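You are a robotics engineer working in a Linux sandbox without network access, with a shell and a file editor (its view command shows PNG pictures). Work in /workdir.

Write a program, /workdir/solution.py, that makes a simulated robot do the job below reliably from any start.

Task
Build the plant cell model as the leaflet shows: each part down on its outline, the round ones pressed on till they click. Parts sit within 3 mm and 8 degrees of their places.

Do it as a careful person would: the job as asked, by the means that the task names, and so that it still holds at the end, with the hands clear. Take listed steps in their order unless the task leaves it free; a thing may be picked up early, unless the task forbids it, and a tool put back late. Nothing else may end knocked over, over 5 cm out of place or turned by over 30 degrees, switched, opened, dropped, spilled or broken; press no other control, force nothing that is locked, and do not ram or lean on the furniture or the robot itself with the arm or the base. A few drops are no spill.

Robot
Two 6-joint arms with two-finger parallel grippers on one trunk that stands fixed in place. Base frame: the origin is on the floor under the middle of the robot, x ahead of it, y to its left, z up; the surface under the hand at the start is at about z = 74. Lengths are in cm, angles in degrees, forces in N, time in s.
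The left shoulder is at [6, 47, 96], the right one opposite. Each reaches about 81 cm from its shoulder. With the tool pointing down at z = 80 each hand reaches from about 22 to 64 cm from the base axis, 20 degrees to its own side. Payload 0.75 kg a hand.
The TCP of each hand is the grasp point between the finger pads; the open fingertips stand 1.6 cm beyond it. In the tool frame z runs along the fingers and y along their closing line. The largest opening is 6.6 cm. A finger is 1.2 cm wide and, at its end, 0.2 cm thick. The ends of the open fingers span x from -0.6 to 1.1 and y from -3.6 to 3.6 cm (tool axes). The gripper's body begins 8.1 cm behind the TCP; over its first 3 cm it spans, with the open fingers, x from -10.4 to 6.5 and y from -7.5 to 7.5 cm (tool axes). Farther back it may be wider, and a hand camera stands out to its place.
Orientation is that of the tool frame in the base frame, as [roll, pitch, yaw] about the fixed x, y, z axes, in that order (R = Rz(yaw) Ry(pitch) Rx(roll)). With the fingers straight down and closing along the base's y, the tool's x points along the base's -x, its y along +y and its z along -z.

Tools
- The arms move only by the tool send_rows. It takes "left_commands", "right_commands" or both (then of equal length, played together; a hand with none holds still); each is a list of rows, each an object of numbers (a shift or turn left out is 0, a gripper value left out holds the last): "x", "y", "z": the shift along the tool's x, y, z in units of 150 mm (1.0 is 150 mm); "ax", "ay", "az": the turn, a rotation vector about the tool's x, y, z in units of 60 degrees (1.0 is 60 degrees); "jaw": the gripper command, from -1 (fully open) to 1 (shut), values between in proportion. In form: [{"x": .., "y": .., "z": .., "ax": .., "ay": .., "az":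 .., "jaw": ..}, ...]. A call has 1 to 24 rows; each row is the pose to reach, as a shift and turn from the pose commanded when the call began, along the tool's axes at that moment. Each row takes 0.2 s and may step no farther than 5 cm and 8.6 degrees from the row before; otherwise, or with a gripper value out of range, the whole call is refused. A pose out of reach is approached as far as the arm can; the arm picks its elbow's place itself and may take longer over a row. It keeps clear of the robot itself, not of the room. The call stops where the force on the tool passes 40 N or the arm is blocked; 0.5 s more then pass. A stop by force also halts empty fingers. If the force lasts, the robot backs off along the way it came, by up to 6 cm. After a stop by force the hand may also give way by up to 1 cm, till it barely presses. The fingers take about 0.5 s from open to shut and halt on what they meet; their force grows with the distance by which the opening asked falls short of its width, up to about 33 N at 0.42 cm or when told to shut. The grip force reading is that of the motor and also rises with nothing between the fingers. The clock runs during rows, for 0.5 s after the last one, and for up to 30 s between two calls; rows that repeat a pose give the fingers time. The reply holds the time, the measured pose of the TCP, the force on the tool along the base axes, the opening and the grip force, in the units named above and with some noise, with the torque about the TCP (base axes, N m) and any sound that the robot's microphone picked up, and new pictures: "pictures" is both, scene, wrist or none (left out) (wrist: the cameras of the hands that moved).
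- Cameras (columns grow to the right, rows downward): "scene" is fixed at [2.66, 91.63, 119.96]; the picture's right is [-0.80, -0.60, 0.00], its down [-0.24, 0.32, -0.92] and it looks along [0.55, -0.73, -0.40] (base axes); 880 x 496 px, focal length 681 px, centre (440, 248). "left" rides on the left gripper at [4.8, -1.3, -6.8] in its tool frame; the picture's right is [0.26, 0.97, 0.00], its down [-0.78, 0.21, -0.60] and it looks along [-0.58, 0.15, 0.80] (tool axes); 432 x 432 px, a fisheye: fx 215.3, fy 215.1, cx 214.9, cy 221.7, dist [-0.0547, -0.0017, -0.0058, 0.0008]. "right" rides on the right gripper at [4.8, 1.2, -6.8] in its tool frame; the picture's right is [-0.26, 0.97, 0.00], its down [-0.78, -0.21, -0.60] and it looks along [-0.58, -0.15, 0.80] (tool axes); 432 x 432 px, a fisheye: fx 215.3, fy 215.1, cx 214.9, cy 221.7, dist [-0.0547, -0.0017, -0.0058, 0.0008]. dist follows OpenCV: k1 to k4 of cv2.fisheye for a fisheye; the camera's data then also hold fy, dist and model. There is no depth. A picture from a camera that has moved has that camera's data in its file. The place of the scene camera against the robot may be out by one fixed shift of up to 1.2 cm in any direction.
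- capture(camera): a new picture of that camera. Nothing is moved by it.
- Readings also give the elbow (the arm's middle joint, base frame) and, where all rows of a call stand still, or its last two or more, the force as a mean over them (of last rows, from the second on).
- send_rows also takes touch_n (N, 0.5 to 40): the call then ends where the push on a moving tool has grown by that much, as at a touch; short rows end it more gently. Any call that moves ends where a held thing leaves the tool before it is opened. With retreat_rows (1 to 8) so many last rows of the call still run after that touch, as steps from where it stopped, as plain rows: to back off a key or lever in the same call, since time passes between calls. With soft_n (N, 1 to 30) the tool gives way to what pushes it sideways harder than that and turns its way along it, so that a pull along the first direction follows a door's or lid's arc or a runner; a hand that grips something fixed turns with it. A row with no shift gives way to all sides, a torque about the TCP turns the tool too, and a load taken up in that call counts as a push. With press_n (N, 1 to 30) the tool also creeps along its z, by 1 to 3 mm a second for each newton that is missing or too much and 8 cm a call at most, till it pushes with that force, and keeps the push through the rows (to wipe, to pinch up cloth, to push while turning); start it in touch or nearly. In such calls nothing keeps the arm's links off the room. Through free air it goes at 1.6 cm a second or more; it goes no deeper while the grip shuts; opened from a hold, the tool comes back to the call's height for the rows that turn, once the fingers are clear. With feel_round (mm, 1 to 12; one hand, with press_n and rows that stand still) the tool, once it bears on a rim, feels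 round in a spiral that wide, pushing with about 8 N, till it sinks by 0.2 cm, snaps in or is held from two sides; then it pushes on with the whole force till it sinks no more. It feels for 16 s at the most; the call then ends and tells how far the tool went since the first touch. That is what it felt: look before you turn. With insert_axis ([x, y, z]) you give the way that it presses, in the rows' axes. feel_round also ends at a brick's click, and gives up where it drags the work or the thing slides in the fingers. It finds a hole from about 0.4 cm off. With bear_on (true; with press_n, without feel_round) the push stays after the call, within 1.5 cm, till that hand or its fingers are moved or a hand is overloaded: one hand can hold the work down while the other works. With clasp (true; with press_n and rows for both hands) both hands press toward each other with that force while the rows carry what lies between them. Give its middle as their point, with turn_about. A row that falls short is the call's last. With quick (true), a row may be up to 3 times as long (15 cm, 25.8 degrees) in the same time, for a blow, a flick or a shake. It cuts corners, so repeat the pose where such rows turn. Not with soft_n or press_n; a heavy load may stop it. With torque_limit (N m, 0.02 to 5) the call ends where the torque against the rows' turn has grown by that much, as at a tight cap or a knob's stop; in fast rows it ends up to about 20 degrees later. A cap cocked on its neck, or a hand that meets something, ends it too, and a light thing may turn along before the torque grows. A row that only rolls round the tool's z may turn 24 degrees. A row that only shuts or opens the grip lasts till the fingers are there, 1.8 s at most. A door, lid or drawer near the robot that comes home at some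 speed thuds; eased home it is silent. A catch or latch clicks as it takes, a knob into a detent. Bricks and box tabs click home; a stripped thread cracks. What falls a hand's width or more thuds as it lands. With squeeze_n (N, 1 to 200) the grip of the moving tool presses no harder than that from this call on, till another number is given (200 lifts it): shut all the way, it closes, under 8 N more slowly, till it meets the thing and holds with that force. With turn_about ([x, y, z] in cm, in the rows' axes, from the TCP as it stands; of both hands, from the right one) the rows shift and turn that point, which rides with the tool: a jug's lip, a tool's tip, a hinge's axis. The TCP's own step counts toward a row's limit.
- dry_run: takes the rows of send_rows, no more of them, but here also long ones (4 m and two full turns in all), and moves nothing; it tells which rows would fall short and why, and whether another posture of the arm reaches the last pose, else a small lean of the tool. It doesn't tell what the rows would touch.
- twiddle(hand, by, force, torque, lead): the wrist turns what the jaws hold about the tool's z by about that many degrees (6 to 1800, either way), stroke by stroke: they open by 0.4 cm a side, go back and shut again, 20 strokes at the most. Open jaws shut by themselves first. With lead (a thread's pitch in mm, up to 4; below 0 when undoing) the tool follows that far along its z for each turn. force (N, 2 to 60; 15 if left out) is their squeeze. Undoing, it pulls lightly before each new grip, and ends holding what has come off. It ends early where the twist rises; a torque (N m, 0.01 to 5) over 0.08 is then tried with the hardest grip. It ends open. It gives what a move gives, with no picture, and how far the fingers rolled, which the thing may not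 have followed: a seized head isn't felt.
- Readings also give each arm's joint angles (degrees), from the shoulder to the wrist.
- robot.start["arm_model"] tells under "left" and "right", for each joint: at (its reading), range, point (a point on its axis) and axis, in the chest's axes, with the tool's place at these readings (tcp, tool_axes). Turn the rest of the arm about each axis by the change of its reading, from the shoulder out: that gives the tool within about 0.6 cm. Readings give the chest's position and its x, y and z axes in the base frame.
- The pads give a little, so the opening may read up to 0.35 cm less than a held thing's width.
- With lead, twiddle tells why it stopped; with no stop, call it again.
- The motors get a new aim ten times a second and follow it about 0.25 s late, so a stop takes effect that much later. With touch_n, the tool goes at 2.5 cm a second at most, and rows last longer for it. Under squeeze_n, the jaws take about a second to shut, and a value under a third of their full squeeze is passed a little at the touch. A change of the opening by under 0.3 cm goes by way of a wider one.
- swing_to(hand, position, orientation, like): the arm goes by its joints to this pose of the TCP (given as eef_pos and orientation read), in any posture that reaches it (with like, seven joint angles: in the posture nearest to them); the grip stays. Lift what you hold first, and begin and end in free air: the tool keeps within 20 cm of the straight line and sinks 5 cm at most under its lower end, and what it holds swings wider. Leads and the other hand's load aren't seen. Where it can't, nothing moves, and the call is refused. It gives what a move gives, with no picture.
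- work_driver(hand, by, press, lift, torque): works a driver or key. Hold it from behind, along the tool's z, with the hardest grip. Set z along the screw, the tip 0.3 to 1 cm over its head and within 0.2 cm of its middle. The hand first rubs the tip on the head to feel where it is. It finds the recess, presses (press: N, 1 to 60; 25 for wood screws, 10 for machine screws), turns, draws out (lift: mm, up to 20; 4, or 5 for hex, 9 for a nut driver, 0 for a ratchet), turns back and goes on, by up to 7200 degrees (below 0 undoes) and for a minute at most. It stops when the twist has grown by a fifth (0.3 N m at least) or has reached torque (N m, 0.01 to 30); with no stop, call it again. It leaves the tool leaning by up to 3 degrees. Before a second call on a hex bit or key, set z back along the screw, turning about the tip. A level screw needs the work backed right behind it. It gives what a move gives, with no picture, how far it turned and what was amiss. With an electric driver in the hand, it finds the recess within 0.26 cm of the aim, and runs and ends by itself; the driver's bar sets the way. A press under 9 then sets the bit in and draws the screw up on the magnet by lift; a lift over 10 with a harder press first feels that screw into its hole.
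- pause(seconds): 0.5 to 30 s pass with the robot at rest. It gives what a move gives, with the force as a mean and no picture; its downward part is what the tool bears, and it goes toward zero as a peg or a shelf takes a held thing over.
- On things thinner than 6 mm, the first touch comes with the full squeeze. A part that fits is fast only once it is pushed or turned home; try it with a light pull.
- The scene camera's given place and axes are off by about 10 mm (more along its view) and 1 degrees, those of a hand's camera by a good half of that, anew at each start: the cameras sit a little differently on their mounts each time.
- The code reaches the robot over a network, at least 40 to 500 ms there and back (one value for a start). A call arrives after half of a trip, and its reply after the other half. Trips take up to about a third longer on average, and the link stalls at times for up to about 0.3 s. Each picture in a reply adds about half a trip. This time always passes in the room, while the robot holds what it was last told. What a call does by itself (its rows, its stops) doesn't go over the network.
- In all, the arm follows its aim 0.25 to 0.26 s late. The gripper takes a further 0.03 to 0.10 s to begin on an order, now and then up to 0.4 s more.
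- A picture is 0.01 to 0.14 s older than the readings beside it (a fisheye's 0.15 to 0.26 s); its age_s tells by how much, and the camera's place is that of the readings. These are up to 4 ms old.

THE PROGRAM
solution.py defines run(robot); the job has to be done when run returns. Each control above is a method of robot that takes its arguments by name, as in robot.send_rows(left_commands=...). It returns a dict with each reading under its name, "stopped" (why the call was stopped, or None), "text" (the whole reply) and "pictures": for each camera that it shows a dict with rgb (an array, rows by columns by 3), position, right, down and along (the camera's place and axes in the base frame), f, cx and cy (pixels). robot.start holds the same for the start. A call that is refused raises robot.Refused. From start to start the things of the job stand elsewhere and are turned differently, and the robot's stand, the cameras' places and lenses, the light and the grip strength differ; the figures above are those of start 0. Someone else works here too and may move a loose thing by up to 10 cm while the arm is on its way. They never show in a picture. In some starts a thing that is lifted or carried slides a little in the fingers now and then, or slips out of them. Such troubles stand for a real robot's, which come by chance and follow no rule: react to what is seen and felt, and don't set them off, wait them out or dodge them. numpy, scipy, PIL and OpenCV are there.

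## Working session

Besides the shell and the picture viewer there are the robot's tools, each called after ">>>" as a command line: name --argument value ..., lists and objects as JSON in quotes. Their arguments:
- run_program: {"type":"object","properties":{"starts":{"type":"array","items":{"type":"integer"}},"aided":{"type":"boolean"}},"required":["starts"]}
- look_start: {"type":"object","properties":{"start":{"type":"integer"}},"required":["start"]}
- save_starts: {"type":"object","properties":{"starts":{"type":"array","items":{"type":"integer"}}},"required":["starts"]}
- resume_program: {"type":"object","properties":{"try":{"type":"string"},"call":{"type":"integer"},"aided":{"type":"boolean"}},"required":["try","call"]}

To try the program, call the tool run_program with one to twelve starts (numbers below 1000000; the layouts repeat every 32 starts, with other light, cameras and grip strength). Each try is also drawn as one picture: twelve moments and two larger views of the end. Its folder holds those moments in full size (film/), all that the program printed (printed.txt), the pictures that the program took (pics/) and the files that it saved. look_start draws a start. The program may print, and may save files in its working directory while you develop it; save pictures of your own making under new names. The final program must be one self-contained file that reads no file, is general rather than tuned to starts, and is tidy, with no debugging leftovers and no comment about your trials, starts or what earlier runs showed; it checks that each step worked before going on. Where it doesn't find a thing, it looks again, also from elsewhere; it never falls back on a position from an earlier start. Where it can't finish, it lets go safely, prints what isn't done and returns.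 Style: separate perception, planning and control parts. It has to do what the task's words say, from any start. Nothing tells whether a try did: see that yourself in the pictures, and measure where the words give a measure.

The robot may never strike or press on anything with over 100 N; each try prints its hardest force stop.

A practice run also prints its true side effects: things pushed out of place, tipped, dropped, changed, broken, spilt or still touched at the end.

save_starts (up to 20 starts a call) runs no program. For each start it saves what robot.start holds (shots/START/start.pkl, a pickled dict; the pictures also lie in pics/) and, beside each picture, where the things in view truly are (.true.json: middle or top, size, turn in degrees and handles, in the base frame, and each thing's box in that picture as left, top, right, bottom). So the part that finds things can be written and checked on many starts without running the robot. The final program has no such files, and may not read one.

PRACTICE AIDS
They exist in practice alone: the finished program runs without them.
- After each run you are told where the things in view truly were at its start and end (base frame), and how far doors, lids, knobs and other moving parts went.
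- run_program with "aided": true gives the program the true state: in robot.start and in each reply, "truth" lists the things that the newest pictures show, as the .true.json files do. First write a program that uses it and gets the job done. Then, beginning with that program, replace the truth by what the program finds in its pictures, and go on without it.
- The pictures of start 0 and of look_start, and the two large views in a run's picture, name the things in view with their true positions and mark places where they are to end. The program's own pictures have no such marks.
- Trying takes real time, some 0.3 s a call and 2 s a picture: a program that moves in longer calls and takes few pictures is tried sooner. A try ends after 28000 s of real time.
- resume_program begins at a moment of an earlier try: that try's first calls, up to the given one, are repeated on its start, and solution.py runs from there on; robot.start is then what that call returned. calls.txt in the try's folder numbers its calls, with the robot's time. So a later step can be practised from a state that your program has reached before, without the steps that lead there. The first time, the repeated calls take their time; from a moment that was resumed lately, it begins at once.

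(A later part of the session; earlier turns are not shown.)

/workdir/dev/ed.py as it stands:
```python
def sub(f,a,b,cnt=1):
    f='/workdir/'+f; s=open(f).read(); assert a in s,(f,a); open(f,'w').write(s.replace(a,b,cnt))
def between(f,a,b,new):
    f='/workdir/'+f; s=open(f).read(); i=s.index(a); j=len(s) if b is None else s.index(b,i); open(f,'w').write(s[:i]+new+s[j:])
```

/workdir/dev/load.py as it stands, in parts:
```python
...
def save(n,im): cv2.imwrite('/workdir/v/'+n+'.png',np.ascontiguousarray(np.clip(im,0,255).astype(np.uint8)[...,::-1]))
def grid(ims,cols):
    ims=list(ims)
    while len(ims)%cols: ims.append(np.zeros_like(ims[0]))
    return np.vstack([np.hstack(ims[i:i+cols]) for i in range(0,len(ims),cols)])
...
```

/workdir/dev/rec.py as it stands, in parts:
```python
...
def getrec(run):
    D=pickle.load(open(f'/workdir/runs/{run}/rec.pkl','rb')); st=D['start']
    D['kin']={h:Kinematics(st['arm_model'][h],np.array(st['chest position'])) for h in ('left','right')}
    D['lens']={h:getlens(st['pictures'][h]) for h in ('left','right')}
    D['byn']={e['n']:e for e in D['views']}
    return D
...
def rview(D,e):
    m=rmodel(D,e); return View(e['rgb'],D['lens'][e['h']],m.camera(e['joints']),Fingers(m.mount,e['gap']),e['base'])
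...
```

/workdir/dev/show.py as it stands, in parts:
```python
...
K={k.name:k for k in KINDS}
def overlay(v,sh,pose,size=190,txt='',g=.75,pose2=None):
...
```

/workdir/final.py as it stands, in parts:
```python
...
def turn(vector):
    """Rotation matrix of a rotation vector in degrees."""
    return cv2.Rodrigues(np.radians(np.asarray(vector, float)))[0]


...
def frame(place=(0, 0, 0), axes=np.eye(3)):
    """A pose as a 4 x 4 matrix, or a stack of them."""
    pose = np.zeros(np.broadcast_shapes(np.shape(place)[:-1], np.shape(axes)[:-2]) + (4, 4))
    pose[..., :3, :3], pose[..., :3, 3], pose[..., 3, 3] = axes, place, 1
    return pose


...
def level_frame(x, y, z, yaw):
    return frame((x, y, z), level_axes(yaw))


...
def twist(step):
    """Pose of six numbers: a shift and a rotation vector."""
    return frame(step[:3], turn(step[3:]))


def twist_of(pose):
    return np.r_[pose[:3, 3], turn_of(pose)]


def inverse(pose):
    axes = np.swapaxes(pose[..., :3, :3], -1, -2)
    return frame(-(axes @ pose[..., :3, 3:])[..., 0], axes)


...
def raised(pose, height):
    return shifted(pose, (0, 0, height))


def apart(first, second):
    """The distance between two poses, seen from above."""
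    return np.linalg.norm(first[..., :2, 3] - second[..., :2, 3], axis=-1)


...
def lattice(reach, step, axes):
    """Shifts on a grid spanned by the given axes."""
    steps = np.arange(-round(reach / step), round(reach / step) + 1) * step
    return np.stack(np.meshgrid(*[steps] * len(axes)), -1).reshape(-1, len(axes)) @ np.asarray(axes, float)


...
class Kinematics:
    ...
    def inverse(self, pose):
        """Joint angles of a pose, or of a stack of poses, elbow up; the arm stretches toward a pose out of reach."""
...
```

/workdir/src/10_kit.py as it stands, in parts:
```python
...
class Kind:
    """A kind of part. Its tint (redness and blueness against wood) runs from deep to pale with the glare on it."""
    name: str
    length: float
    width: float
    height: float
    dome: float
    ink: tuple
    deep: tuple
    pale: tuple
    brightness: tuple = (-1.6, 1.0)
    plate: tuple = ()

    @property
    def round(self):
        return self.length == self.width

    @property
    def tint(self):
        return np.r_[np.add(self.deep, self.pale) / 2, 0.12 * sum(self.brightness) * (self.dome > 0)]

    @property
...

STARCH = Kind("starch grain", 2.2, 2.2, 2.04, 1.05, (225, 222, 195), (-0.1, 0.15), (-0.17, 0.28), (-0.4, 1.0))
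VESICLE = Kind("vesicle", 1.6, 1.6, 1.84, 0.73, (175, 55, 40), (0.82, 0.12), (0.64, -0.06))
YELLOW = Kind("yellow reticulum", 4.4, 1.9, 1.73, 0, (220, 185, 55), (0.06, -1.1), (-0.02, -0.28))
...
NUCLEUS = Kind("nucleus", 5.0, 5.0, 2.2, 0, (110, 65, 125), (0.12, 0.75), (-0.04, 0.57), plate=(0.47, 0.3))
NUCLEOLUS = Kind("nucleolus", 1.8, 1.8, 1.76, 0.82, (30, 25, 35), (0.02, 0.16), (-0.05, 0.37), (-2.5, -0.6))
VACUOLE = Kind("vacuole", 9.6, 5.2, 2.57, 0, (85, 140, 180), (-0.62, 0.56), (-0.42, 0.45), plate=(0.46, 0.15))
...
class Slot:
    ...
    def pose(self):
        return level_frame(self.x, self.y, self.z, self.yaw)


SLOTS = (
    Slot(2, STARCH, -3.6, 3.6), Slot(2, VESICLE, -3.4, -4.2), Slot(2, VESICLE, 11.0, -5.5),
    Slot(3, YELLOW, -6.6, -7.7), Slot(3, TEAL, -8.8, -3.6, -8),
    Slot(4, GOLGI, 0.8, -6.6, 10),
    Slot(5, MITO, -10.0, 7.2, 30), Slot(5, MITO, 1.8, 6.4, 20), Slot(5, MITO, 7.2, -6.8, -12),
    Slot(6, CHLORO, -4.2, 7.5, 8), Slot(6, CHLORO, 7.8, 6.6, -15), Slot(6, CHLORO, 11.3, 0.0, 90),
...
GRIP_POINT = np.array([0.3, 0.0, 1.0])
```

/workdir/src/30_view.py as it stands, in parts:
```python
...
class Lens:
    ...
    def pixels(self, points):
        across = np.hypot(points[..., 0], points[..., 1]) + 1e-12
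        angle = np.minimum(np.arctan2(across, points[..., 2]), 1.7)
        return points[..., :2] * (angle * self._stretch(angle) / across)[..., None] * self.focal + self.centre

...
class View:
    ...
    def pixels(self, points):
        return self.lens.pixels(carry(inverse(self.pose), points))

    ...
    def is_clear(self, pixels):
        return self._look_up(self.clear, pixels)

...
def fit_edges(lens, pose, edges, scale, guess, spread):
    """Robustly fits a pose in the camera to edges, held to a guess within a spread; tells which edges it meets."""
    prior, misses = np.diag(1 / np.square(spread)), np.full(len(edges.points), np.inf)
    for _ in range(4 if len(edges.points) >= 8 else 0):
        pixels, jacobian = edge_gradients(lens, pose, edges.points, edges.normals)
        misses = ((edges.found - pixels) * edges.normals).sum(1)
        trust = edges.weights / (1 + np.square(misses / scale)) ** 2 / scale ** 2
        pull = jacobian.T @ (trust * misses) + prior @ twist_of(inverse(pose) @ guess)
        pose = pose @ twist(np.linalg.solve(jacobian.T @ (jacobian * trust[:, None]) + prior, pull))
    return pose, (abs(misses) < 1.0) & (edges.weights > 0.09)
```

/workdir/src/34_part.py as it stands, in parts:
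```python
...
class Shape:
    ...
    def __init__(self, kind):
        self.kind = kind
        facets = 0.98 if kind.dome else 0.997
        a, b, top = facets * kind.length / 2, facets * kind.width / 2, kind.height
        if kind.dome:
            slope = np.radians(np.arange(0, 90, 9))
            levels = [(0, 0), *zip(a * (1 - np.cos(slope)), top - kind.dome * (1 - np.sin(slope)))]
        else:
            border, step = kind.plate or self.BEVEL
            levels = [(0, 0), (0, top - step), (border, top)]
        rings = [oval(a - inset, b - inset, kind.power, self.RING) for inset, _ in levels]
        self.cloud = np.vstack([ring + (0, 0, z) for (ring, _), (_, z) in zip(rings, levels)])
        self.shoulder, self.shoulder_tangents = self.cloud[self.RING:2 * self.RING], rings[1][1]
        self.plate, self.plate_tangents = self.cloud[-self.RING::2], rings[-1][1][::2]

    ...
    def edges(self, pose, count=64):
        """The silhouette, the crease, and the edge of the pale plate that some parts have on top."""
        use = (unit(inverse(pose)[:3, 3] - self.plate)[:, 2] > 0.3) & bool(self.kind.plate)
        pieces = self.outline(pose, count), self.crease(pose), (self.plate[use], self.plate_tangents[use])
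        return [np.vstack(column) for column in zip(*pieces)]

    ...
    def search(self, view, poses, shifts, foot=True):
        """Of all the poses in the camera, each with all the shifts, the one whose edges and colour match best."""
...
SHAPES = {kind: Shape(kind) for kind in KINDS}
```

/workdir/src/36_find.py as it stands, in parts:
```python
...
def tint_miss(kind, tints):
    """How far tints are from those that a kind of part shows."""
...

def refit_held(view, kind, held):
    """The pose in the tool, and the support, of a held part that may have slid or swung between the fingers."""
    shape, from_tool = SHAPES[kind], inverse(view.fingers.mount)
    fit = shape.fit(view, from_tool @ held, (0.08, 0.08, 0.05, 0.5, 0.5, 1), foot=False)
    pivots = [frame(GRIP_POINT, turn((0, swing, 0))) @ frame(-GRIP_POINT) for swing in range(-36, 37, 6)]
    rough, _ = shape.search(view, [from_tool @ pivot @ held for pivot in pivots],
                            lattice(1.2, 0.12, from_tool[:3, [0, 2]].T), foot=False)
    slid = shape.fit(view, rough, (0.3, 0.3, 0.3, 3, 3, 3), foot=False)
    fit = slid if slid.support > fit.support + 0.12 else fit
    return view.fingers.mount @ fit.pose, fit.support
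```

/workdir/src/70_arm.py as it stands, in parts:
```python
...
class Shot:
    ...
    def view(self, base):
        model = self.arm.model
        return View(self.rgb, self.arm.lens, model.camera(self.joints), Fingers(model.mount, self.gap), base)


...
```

```bash
cd /workdir/dev && python3 - <<'E'
from ed import *
f='src/10_kit.py'
sub(f,'''    """A kind of part. Its tint (redness and blueness against wood) runs from deep to pale with the glare on it."""''',
'''    """A kind of part. Its tint (redness and blueness against wood) runs from deep to pale with the glare on it;
    bloom is how much wider it looks in pictures than it is."""''')
sub(f,"    plate: tuple = ()\n","    plate: tuple = ()\n    bloom: float = 0.997\n")
sub(f,"(-0.17, 0.28), (-0.4, 1.0))","(-0.17, 0.28), (-0.4, 1.0), bloom=1.012)")
sub(f,"(0.64, -0.06))","(0.64, -0.06), bloom=0.99)")
sub(f,"(-2.5, -0.6))","(-2.5, -0.6), bloom=0.975)")
f='src/34_part.py'
sub(f,"        facets = 0.98 if kind.dome else 0.997\n","")
sub(f,"facets * kind.length / 2, facets * kind.width / 2","kind.bloom * kind.length / 2, kind.bloom * kind.width / 2")
f='src/30_view.py'
sub(f,'''held to a guess within a spread; tells which edges it meets."""
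    prior, misses = np.diag(1 / np.square(spread)), np.full(len(edges.points), np.inf)''','''and tells which of them it meets.

    The pose is held to a guess within a spread: six twists of the model, or their sizes along its own axes.
    """
    spread = np.diag(spread) if np.ndim(spread) == 1 else spread
    prior, misses = np.linalg.inv(spread.T @ spread), np.full(len(edges.points), np.inf)''')
f='src/36_find.py'
between(f,"def refit_held",None,'''def refit_held(view, kind, held):
    """The pose in the tool, and the support, of a held part that may have slid or swung between the fingers."""
    shape, from_tool, pivot = SHAPES[kind], inverse(view.fingers.mount), frame(GRIP_POINT)

    def play(shift, swing):
        steps = np.diag([shift, 0.03, shift, 0.3, swing, 0.3])
        return np.array([twist_of(inverse(held) @ pivot @ twist(step) @ inverse(pivot) @ held) for step in steps])

    fit = shape.fit(view, from_tool @ held, play(0.07, 0.6), foot=False)
    if fit.support < 0.8:
        swung = [from_tool @ pivot @ frame(axes=turn((0, swing, 0))) @ inverse(pivot) @ held for swing in range(-36, 37, 6)]
        rough, _ = shape.search(view, swung, lattice(1.2, 0.12, from_tool[:3, [0, 2]].T), foot=False)
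        slid = shape.fit(view, rough, play(0.3, 3), foot=False)
        fit = slid if slid.support > max(fit.support + 0.15, 0.6) else fit
    return view.fingers.mount @ fit.pose, fit.support


def seat_support(view, kind, seat):
    """From 0 to 1: how plainly a view shows a part right at a pose in the room."""
    shape = SHAPES[kind]
    fit = shape.fit(view, inverse(view.pose) @ seat, (0.05, 0.05, 0.03, 0.2, 0.2, 1), foot=False)
    tints = shape.tints(view, fit.pose)
    return fit.support * bool(len(tints) and tint_miss(kind, tints.mean(0)) < 0.25)
''')
E
cat > c8.py <<'E'
from rec import *
for run in sys.argv[1:]:
    D=getrec(run); out=[]; emp=[]
    for e in D['views']:
        if e['by'][0]!='_check_slot': continue
        b=[n for n in e['notes'] if n[0]=='base']
        if not b: continue
        v=rview(D,e); B=v.pose@b[0][1]; sl=SLOTS[e['placed'][-1]]; k=sl.kind
        tb=[t for t in e['truth'] if 'base' in t['name']][0]; G=level_frame(*tb['centre'][:2],76,tb['yaw'])@sl.pose
        ts=[t for t in e['truth'] if k.name in t['name']]
        t=min(ts,key=lambda t:np.linalg.norm(np.array(t['centre'][:2])-G[:2,3])) if ts else None
        ok=t and np.linalg.norm(np.array(t['centre'][:2])-G[:2,3])<.25 and t['foot_top_z'][0]-G[2,3]<.15
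        out.append(f"{k.name[:3]}{'' if ok else '!'+str(e['n'])}:{seat_support(v,k,B@sl.pose):.2f}/{seat_support(v,k,raised(B@sl.pose,-.7)):.2f}")
        for j,s in enumerate(SLOTS):
            if j not in e['placed'] and apart(B@s.pose,v.pose)<12 and v.is_clear(v.pixels((B@s.pose)[:3,3])): emp.append(seat_support(v,s.kind,B@s.pose))
    print(run[2:],*out,'empty max',np.round(max(emp,default=0),2))
E
python3 c8.py 008_start{11,12,2,4} 009_start{12,2,4,6}; cat > c9.py <<'E'
from rec import *
for run in sys.argv[1:]:
    D=getrec(run); S=[]
    for e in D['views']:
        for n in e['notes']:
            if n[0]=='held':
                k=K[n[1]]; h,s=refit_held(rview(D,e),k,n[2]); d=twist_of(inverse(n[2])@h); d0=twist_of(inverse(n[2])@n[3]); S.append(s)
                if s<.62 or abs(d[:3]).max()>.15 or abs(d0[:3]).max()>.15: print(run[2:],e['n'],k.name[:5],f'{s:.2f}',np.round(d,1),'| old',f'{n[4]:.2f}',np.round(d0,1))
    print(run,len(S),np.percentile(S,[5,25,50]))
E
python3 c9.py 008_start{11,12,4} 009_start{12,2,4,6} | cut -c1-150
```

```text
8_start11 sta:0.67/0.53 ves:0.69/0.31 ves:0.55/0.31 yel:0.94/0.49 tea:0.90/0.31 gol:0.98/0.50 mit:0.86/0.45 mit:0.90/0.37 mit:0.93/0.39 chl:0.88/0.39 chl:0.89/0.17 chl:0.86/0.43 nuc!365:0.21/0.16 empty max 0.76
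8_start12 sta:0.80/0.25 ves:0.53/0.47 empty max 0.28
8_start2 sta!107:0.23/0.20 sta!183:0.06/0.05 empty max 0.12
8_start4 sta!126:0.09/0.25 sta:0.88/0.30 ves:0.50/0.53 ves:0.52/0.47 yel:0.95/0.47 tea:0.89/0.43 gol:0.93/0.47 mit:0.95/0.22 mit:0.90/0.31 mit!358:0.22/0.21 mit:0.90/0.46 chl:0.94/0.21 chl:0.89/0.64 chl:0.86/0.53 nuc!495:0.16/0.20 empty max 0.78
9_start12 sta:0.84/0.36 ves:0.50/0.38 ves:0.56/0.47 ves:0.52/0.45 ves:0.52/0.38 ves:0.52/0.42 ves:0.58/0.41 ves:0.67/0.41 empty max 0.83
9_start2 sta:0.73/0.36 ves!135:0.00/0.00 ves:0.55/0.42 ves:0.64/0.41 yel!215:0.30/0.41 yel:0.96/0.38 tea:0.93/0.22 gol:1.00/0.31 mit:0.91/0.38 mit:0.82/0.16 mit!422:0.36/0.30 chl:0.94/0.22 chl:0.89/0.43 chl!534:0.19/0.25 chl:0.95/0.29 nuc:0.87/0.29 nuc:0.95/0.22 vac:0.95/0.39 empty max 0.81
9_start4 sta:0.81/0.31 ves:0.50/0.28 ves:0.59/0.19 empty max 0.28
9_start6 sta:0.91/0.25 ves:0.50/0.42 ves:0.50/0.44 ves:0.58/0.38 ves:0.53/0.47 ves:0.69/0.34 ves:0.56/0.28 ves:0.55/0.39 ves:0.69/0.50 yel:0.87/0.51 tea:0.95/0.28 empty max 0.78
8_start11 324 nucle 0.51 [-0.   0.  -0.1  0.2  0.   0. ] | old 0.45 [ 0.  -0.  -0.   0.1  0.1 -0. ]
8_start11 326 nucle 0.53 [-0.   0.1 -0.1  0.1 -0.  -0. ] | old 0.45 [-0.   0.   0.   0.2  0.  -0. ]
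8_start11 328 nucle 0.55 [-0.   0.1 -0.1  0.1 -0.  -0. ] | old 0.49 [ 0.   0.  -0.   0.2  0.  -0. ]
8_start11 336 nucle 0.19 [ 0. -0. -0. -0. -0.  0.] | old 0.15 [-0.  0. -0. -0. -0. -0.]
8_start11 338 nucle 0.17 [ 0.  -0.  -0.  -0.1 -0.  -0. ] | old 0.31 [ 0.  -1.2  0.9 -0.6  0.2 -0.3]
8_start11 340 nucle 0.33 [-0.   0.  -0.1 -0.1 -0.  -0. ] | old 0.58 [-0.1  0.4 -0.  33.5  0.9  0.3]
8_start11 345 nucle 0.52 [-0.  -0.  -0.1  0.2 -0.  -0. ] | old 0.52 [ 0. -0. -0.  0.  0.  0.]
8_start11 347 nucle 0.49 [-0.  -0.  -0.1  0.2 -0.  -0. ] | old 0.51 [-0.  0.  0.  0.  0.  0.]
8_start11 349 nucle 0.55 [-0.  -0.  -0.1  0.2 -0.  -0. ] | old 0.56 [-0.  0.  0. -0.  0. -0.]
8_start11 354 nucle 0.51 [-0.  -0.  -0.1  0.2 -0.  -0. ] | old 0.52 [ 0. -0.  0. -0.  0.  0.]
8_start11 356 nucle 0.52 [-0.  -0.  -0.1  0.2 -0.  -0. ] | old 0.52 [ 0. -0.  0. -0.  0.  0.]
8_start11 358 nucle 0.54 [-0.  -0.  -0.1  0.2 -0.  -0. ] | old 0.55 [-0. -0.  0. -0.  0.  0.]
008_start11 49 [0.4  0.71 0.91]
8_start12 62 starc 0.51 [-0.  -0.  -0.1 -0.1 -0.   0. ] | old 0.92 [ 0.   0.  -0.1 -0.1 -0.  -0. ]
008_start12 7 [0.56 0.76 0.89]
8_start4 84 starc 0.20 [-0.  0.  0.  0.  0. -0.] | old 0.31 [ 0.3  0.  -0.5 -0.5 29.5  0.1]
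8_start4 86 starc 0.26 [-0.   0.  -0.1  0.   0.1  0. ] | old 0.16 [-0. -0. -0. -0. -0. -0.]
8_start4 88 starc 0.27 [-0. -0.  0. -0. -0. -0.] | old 0.22 [ 0. -0.  0.  0.  0. -0.]
8_start4 90 starc 0.34 [-0.1  0.  -0.1 -0.   0.1 -0. ] | old 0.12 [ 0.  0.  0. -0.  0.  0.]
8_start4 95 starc 0.17 [ 0. -0.  0. -0. -0. -0.] | old 0.20 [ 0. -0.  0.  0.  0.  0.]
8_start4 97 starc 0.18 [ 0. -0.  0. -0. -0. -0.] | old 0.18 [0. 0. 0. 0. 0. 0.]
8_start4 105 starc 0.59 [ 0.   0.  -0.1  0.   0.1  0.1] | old 0.44 [-0.   0.1 -0.  -0.1  0.   0. ]
8_start4 107 starc 0.61 [-0.  0. -0.  0.  0.  0.] | old 0.50 [ 0.  0. -0. -0.  0.  0.]
8_start4 115 starc 0.63 [ 0.   0.   0.1 -0.  -0.1  0. ] | old 0.76 [-0.5  0.1  0.3 -0.9 -1.4  0. ]
8_start4 139 starc 0.74 [-0.  -0.   0.3 -4.1 15.3 -0. ] | old 0.80 [-0.  0. -0.  0.  0. -0.]
8_start4 143 starc 0.82 [ 0.1 -0.   0.6 -5.3 19.4 -0. ] | old 0.62 [-0.  0. -0. -0.  0. -0.]
8_start4 145 starc 0.62 [-0.  -0.  -0.1 -0.   0.1 -0. ] | old 0.85 [  0.4   0.2   0.    9.5 -35.   -0. ]
8_start4 253 yello 0.97 [-0.  -0.  -0.1 -0.   0.3 -0.1] | old 0.94 [ 0.   0.  -0.2  0.1 -0.4 -0.7]
8_start4 348 mitoc 0.75 [  0.6   0.    0.7   2.2 -28.5   0.1] | old 0.59 [0.  0.  0.  0.  0.  0.1]
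8_start4 350 mitoc 0.77 [ 0.2  0.  -0.1 -1.3 17.8 -0. ] | old 0.83 [ 0.1  0.1 -0.  -1.7 17.6 -2. ]
8_start4 368 mitoc 0.59 [ 0.  -0.   0.   0.   0.   0.1] | old 0.93 [ 0.  -0.1  0.2  1.  13.6  1.7]
8_start4 406 chlor 0.81 [-0.5  0.  -0.2  2.1 21.7  0.1] | old 0.67 [-0.  -0.  -0.   0.  -0.  -0.3]
8_start4 408 chlor 0.65 [-0. -0.  0.  0.  0.  0.] | old 0.97 [-0.6 -0.   0.3  6.2 35.5  2.7]
8_start4 433 chlor 1.00 [-0.   0.  -0.2  0.   0.3 -0.1] | old 1.00 [-0.1  0.  -0.1  0.1  0.4 -0.4]
8_start4 455 nucle 0.55 [ 0.  -0.  -0.1  0.1  0.4 -0. ] | old 0.56 [-0.   0.   0.   0.1  0.1  0. ]
8_start4 457 nucle 0.55 [ 0.  -0.  -0.1  0.2  0.5 -0. ] | old 0.52 [-0.   0.  -0.   0.2  0.2  0. ]
8_start4 465 nucle 0.37 [ 0.  -0.   0.  -0.1  0.   0. ] | old 0.36 [ 0.1 -0.1  0.  -0.   0.   0. ]
8_start4 467 nucle 0.40 [-0.   0.  -0.   0.1  0.1 -0. ] | old 0.37 [0. 0. 0. 0. 0. 0.]
8_start4 475 nucle 0.42 [ 0.1  0.   0.1  0.  -0.3 -0. ] | old 0.57 [-1.   0.1  1.  -3.8 -5.1 -0.2]
8_start4 477 nucle 0.84 [-0.1  0.   0.1 -1.1 -3.6 -0.1] | old 0.91 [-0.2 -0.   0.2 -2.8 -3.4 -0.5]
008_start4 70 [0.26 0.66 0.87]
9_start12 70 starc 0.89 [  0.1  -0.1   0.5 -13.5  -7.9   0. ] | old 0.89 [-0.  -0.   0.6 -9.7 -5.6 -0. ]
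9_start12 107 vesic 1.00 [-0.2  0.1 -0.1  8.3 14.3  0.1] | old 0.90 [-0.3  0.   0.3  1.2  2.6 -0. ]
9_start12 109 vesic 0.90 [ 0.2 -0.1 -0.1 -4.9 -8.4 -0.1] | old 0.86 [ 0.2 -0.1 -0.1 -4.4 -7.8 -0.2]
9_start12 114 vesic 1.00 [-0.2  0.1 -0.1  7.6 13.2  0.1] | old 1.00 [-0.2  0.1 -0.2  7.3 15.7  0.5]
9_start12 126 vesic 0.94 [ 0.2 -0.  -0.2 -1.6 -6.  -0. ] | old 1.00 [ 0.3 -0.  -0.2 -1.3 -4.8  0.1]
9_start12 134 vesic 0.94 [-0.2  0.   0.1  2.6  9.3  0. ] | old 0.94 [-0.2  0.1  0.2  3.5  8.5 -0. ]
9_start12 138 vesic 0.94 [  0.1  -0.    0.2  -3.7 -13.5   0.3] | old 0.94 [ 0.2 -0.   0.  -1.4 -9.9  0.3]
9_start12 157 vesic 0.97 [-0.2  0.   0.   2.4  8.8 -0.4] | old 0.97 [-0.2  0.1 -0.1  3.1 12.3 -0.4]
9_start12 169 vesic 1.00 [-0.1  0.2 -0.1  3.7  2.2  0. ] | old 1.00 [-0.2  0.2 -0.2  3.6  2.9 -0.2]
9_start12 186 vesic 1.00 [  0.2  -0.3  -0.1 -20.4 -11.8  -0.3] | old 1.00 [  0.2  -0.3  -0.  -19.7 -12.5  -0.1]
9_start12 201 vesic 0.73 [-0.   0.2 -0.1  6.4  0.  -0. ] | old 0.77 [-0.1  0.3 -0.3  4.5 -1.  -0.2]
9_start12 218 vesic 1.00 [ -0.   -0.3  -0.  -23.2  -0.2   0.5] | old 1.00 [  0.   -0.3   0.1 -17.8  -1.    0.6]
9_start12 261 vesic 1.00 [  0.2  -0.3   0.  -15.4  -8.9   0.1] | old 1.00 [  0.2  -0.3   0.  -19.2 -12.6   0.4]
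9_start12 275 vesic 0.97 [ 0.3  0.  -0.1  0.  -9.9 -0. ] | old 0.97 [ 0.3  0.1 -0.2  0.9 -9.1 -0.1]
9_start12 286 vesic 0.93 [ 0.2  0.  -0.2 -0.  -3.4  0.1] | old 0.93 [ 0.1 -0.  -0.  -0.  -0.2 -0. ]
9_start12 288 vesic 0.59 [-0.   0.  -0.  -0.  -0.1  0. ] | old 0.90 [ 0.1  0.1 -0.2 -0.7 -2.6  0.1]
9_start12 292 vesic 1.00 [-0.2  0.   0.1  0.   7.8 -0. ] | old 1.00 [-0.2  0.1 -0.3 -0.5 17.3 -0. ]
9_start12 307 vesic 0.42 [ 0.  0. -0. -0. -0. -0.] | old 0.94 [-0.2  0.2 -0.2  7.6  3.8  0.1]
9_start12 322 vesic 0.81 [ 0.  -0.1  0.1 -0.5 -0.1 -0. ] | old 1.00 [ -0.1  -0.1  -0.4 -15.9  -4.9  -0.3]
009_start12 56 [0.72 0.83 0.9 ]
9_start2 67 starc 0.54 [ 0.  -0.  -0.1 -0.  -0.  -0. ] | old 0.79 [-0. -0. -0. -0. -0.  0.]
9_start2 88 vesic 0.78 [ 0.  0.  0.  0. -0.  0.] | old 0.91 [ -0.5  -0.3   0.  -15.6  23.9   0.3]
9_start2 99 vesic 0.90 [-0.1  0.  -0.   0.  -0.1 -0. ] | old 1.00 [  0.3   0.3   0.4  13.9 -20.   -0.3]
9_start2 101 vesic 0.81 [ -0.5  -0.3  -0.2 -12.9  22.1  -0.2] | old 0.89 [ 0.5  0.5  1.   0.9 -1.5  0.2]
9_start2 103 vesic 0.36 [-0.  0. -0. -0.  0.  0.] | old 0.51 [-0.6 -0.4 -0.5 -9.  15.5 -0.1]
9_start2 109 vesic 0.92 [ 0.3  0.2  0.6  3.4 -5.8  0.1] | old 0.94 [ 0.3  0.2  0.6  4.7 -5.5  0.2]
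9_start2 129 vesic 0.66 [-0.3 -0.1 -0.1 -4.8  8.2 -0.3] | old 0.39 [-0.1 -0.  -0.   0.  -0.1 -0. ]
9_start2 132 vesic 0.39 [-0.1 -0.  -0.  -0.  -0.1  0. ] | old 0.67 [-0.1 -0.1  0.2 -7.8 11.3 -0.3]
9_start2 156 vesic 0.89 [-0.3 -0.   0.5 -0.8  3.1 -0. ] | old 0.97 [-0.4  0.   0.5 -0.5  7.  -0.2]
9_start2 159 vesic 0.97 [  0.3   0.1  -0.    4.4 -15.8   0.4] | old 1.00 [  0.3   0.    0.    2.1 -15.4   0.1]
9_start2 165 vesic 1.00 [-0.2 -0.   0.1 -2.1  7.3  0.1] | old 0.97 [ 0.1  0.  -0.   0.1 -0.2  0. ]
9_start2 187 vesic 0.95 [ -0.   -0.1   0.2 -11.4   6.6   0.1] | old 0.95 [-0.1 -0.1 -0.  -6.1  1.6  0.2]
9_start2 212 yello 0.32 [-0. -0. -0.  0.  0. -0.] | old 0.65 [  0.4   0.1  -0.6   0.  -17.1  -2.2]
9_start2 249 yello 0.81 [  0.4  -0.    0.7  -1.1 -15.1  -0.2] | old 0.81 [  0.4  -0.    0.7  -1.6 -14.7  -2.5]
9_start2 290 teal  0.88 [-0.2 -0.   0.2 -0.1 11.  -0.1] | old 0.91 [-0.2 -0.1  0.2 -1.5 11.1 -0.2]
9_start2 419 mitoc 0.68 [-0.1 -0.  -0.1  0.   0.1  0. ] | old 0.78 [  0.3  -0.   -0.2   0.1 -23.6  -1.5]
9_start2 464 chlor 0.96 [  0.3   0.    0.1   0.1 -14.8   0.2] | old 1.00 [  0.5  -0.1  -0.1  -0.5 -16.7   2.6]
009_start2 106 [0.68 0.81 0.91]
9_start4 83 starc 0.93 [ 0.   0.2 -0.1  6.2 -0.   0. ] | old 0.84 [-0.   0.  -0.   0.1  0.1 -0. ]
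9_start4 107 vesic 0.94 [-0.   0.3  0.2 11.3  0.   0. ] | old 0.89 [-0.1  0.3  0.2 12.4  0.8  0.2]
9_start4 168 vesic 0.61 [ 0.   0.   0.  -0.   0.1  0. ] | old 0.66 [ 0.  0.  0. -0.  0.  0.]
9_start4 170 vesic 0.60 [ 0.  -0.   0.  -0.   0.1  0. ] | old 0.75 [  0.6  -0.1   0.2  -2.6 -35.8  -2.1]
9_start4 176 vesic 0.57 [-0.   0.   0.1  0.  -0.  -0. ] | old 0.58 [-0.1  0.   0.  -0.  -0.1 -0. ]
9_start4 178 vesic 0.58 [ 0.  0.  0.  0. -0. -0.] | old 0.58 [ 0. -0.  0.  0. -0. -0.]
9_start4 180 vesic 0.55 [ 0.  0.  0.  0. -0. -0.] | old 0.75 [  1.    0.1  -1.4   0.2 -34.   -2.6]
009_start4 20 [0.57 0.66 0.79]
9_start6 134 vesic 0.91 [-0.3  0.  -0.  -0.1 17.1 -0. ] | old 0.88 [ 0.  0.  0.  0.  0. -0.]
9_start6 161 vesic 0.90 [-0.2  0.2  0.2  4.9  5.  -0. ] | old 0.91 [-0.2  0.3  0.3  6.1  5.6 -0.3]
9_start6 212 vesic 0.97 [-0.3  0.2  0.2  8.7 15.2 -1. ] | old 0.97 [-0.3  0.3  0.3  5.9 11.7 -0.8]
9_start6 251 vesic 0.78 [  0.6   0.    0.5   0.1 -34.    1.7] | old 0.74 [  0.6   0.    0.6   1.  -33.5   2. ]
9_start6 312 vesic 0.68 [-0.1 -0.1  0.  -0.1  0.1  0. ] | old 0.87 [-0.3 -0.2  0.2 -2.5  7.3 -0.1]
9_start6 339 vesic 0.97 [  0.2  -0.2   0.1 -10.1 -10.2  -0. ] | old 0.97 [  0.2  -0.3   0.1 -17.7 -14.1  -0.6]
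009_start6 57 [0.76 0.85 0.91]
```

```bash
cd /workdir/dev && cat > c10.py <<'E'
from rec import *
ims=[]
for run in sys.argv[1:]:
    D=getrec(run); c=0
    for e in D['views']:
        if e['by'][0]!='_check_slot': continue
        b=[n for n in e['notes'] if n[0]=='base']
        if not b: continue
        v=rview(D,e); B=v.pose@b[0][1]; sl=SLOTS[e['placed'][-1]]; k=sl.kind
        if k.dome and c<3:
            c+=1; ims.append(overlay(v,SHAPES[k],inverse(v.pose)@B@sl.pose,size=230,txt=f"{run[2:]} {e['n']}"))
        for j,s in enumerate(SLOTS):
            if j not in e['placed'] and apart(B@s.pose,v.pose)<12 and v.is_clear(v.pixels((B@s.pose)[:3,3])) and seat_support(v,s.kind,B@s.pose)>.5: print(run,e['n'],j,round(seat_support(v,s.kind,B@s.pose),2),end='; ')
save('r',grid(ims,6))
E
python3 c10.py 008_start{11,4} 009_start{2,6} | cut -c1-900
```

```text
008_start11 115 8 0.76; 008_start4 301 8 0.78; 009_start2 76 7 0.81; 009_start2 135 3 0.51; 009_start2 327 8 0.69; 009_start6 114 6 0.77; 009_start6 137 3 0.78; 009_start6 342 11 0.77; 
```

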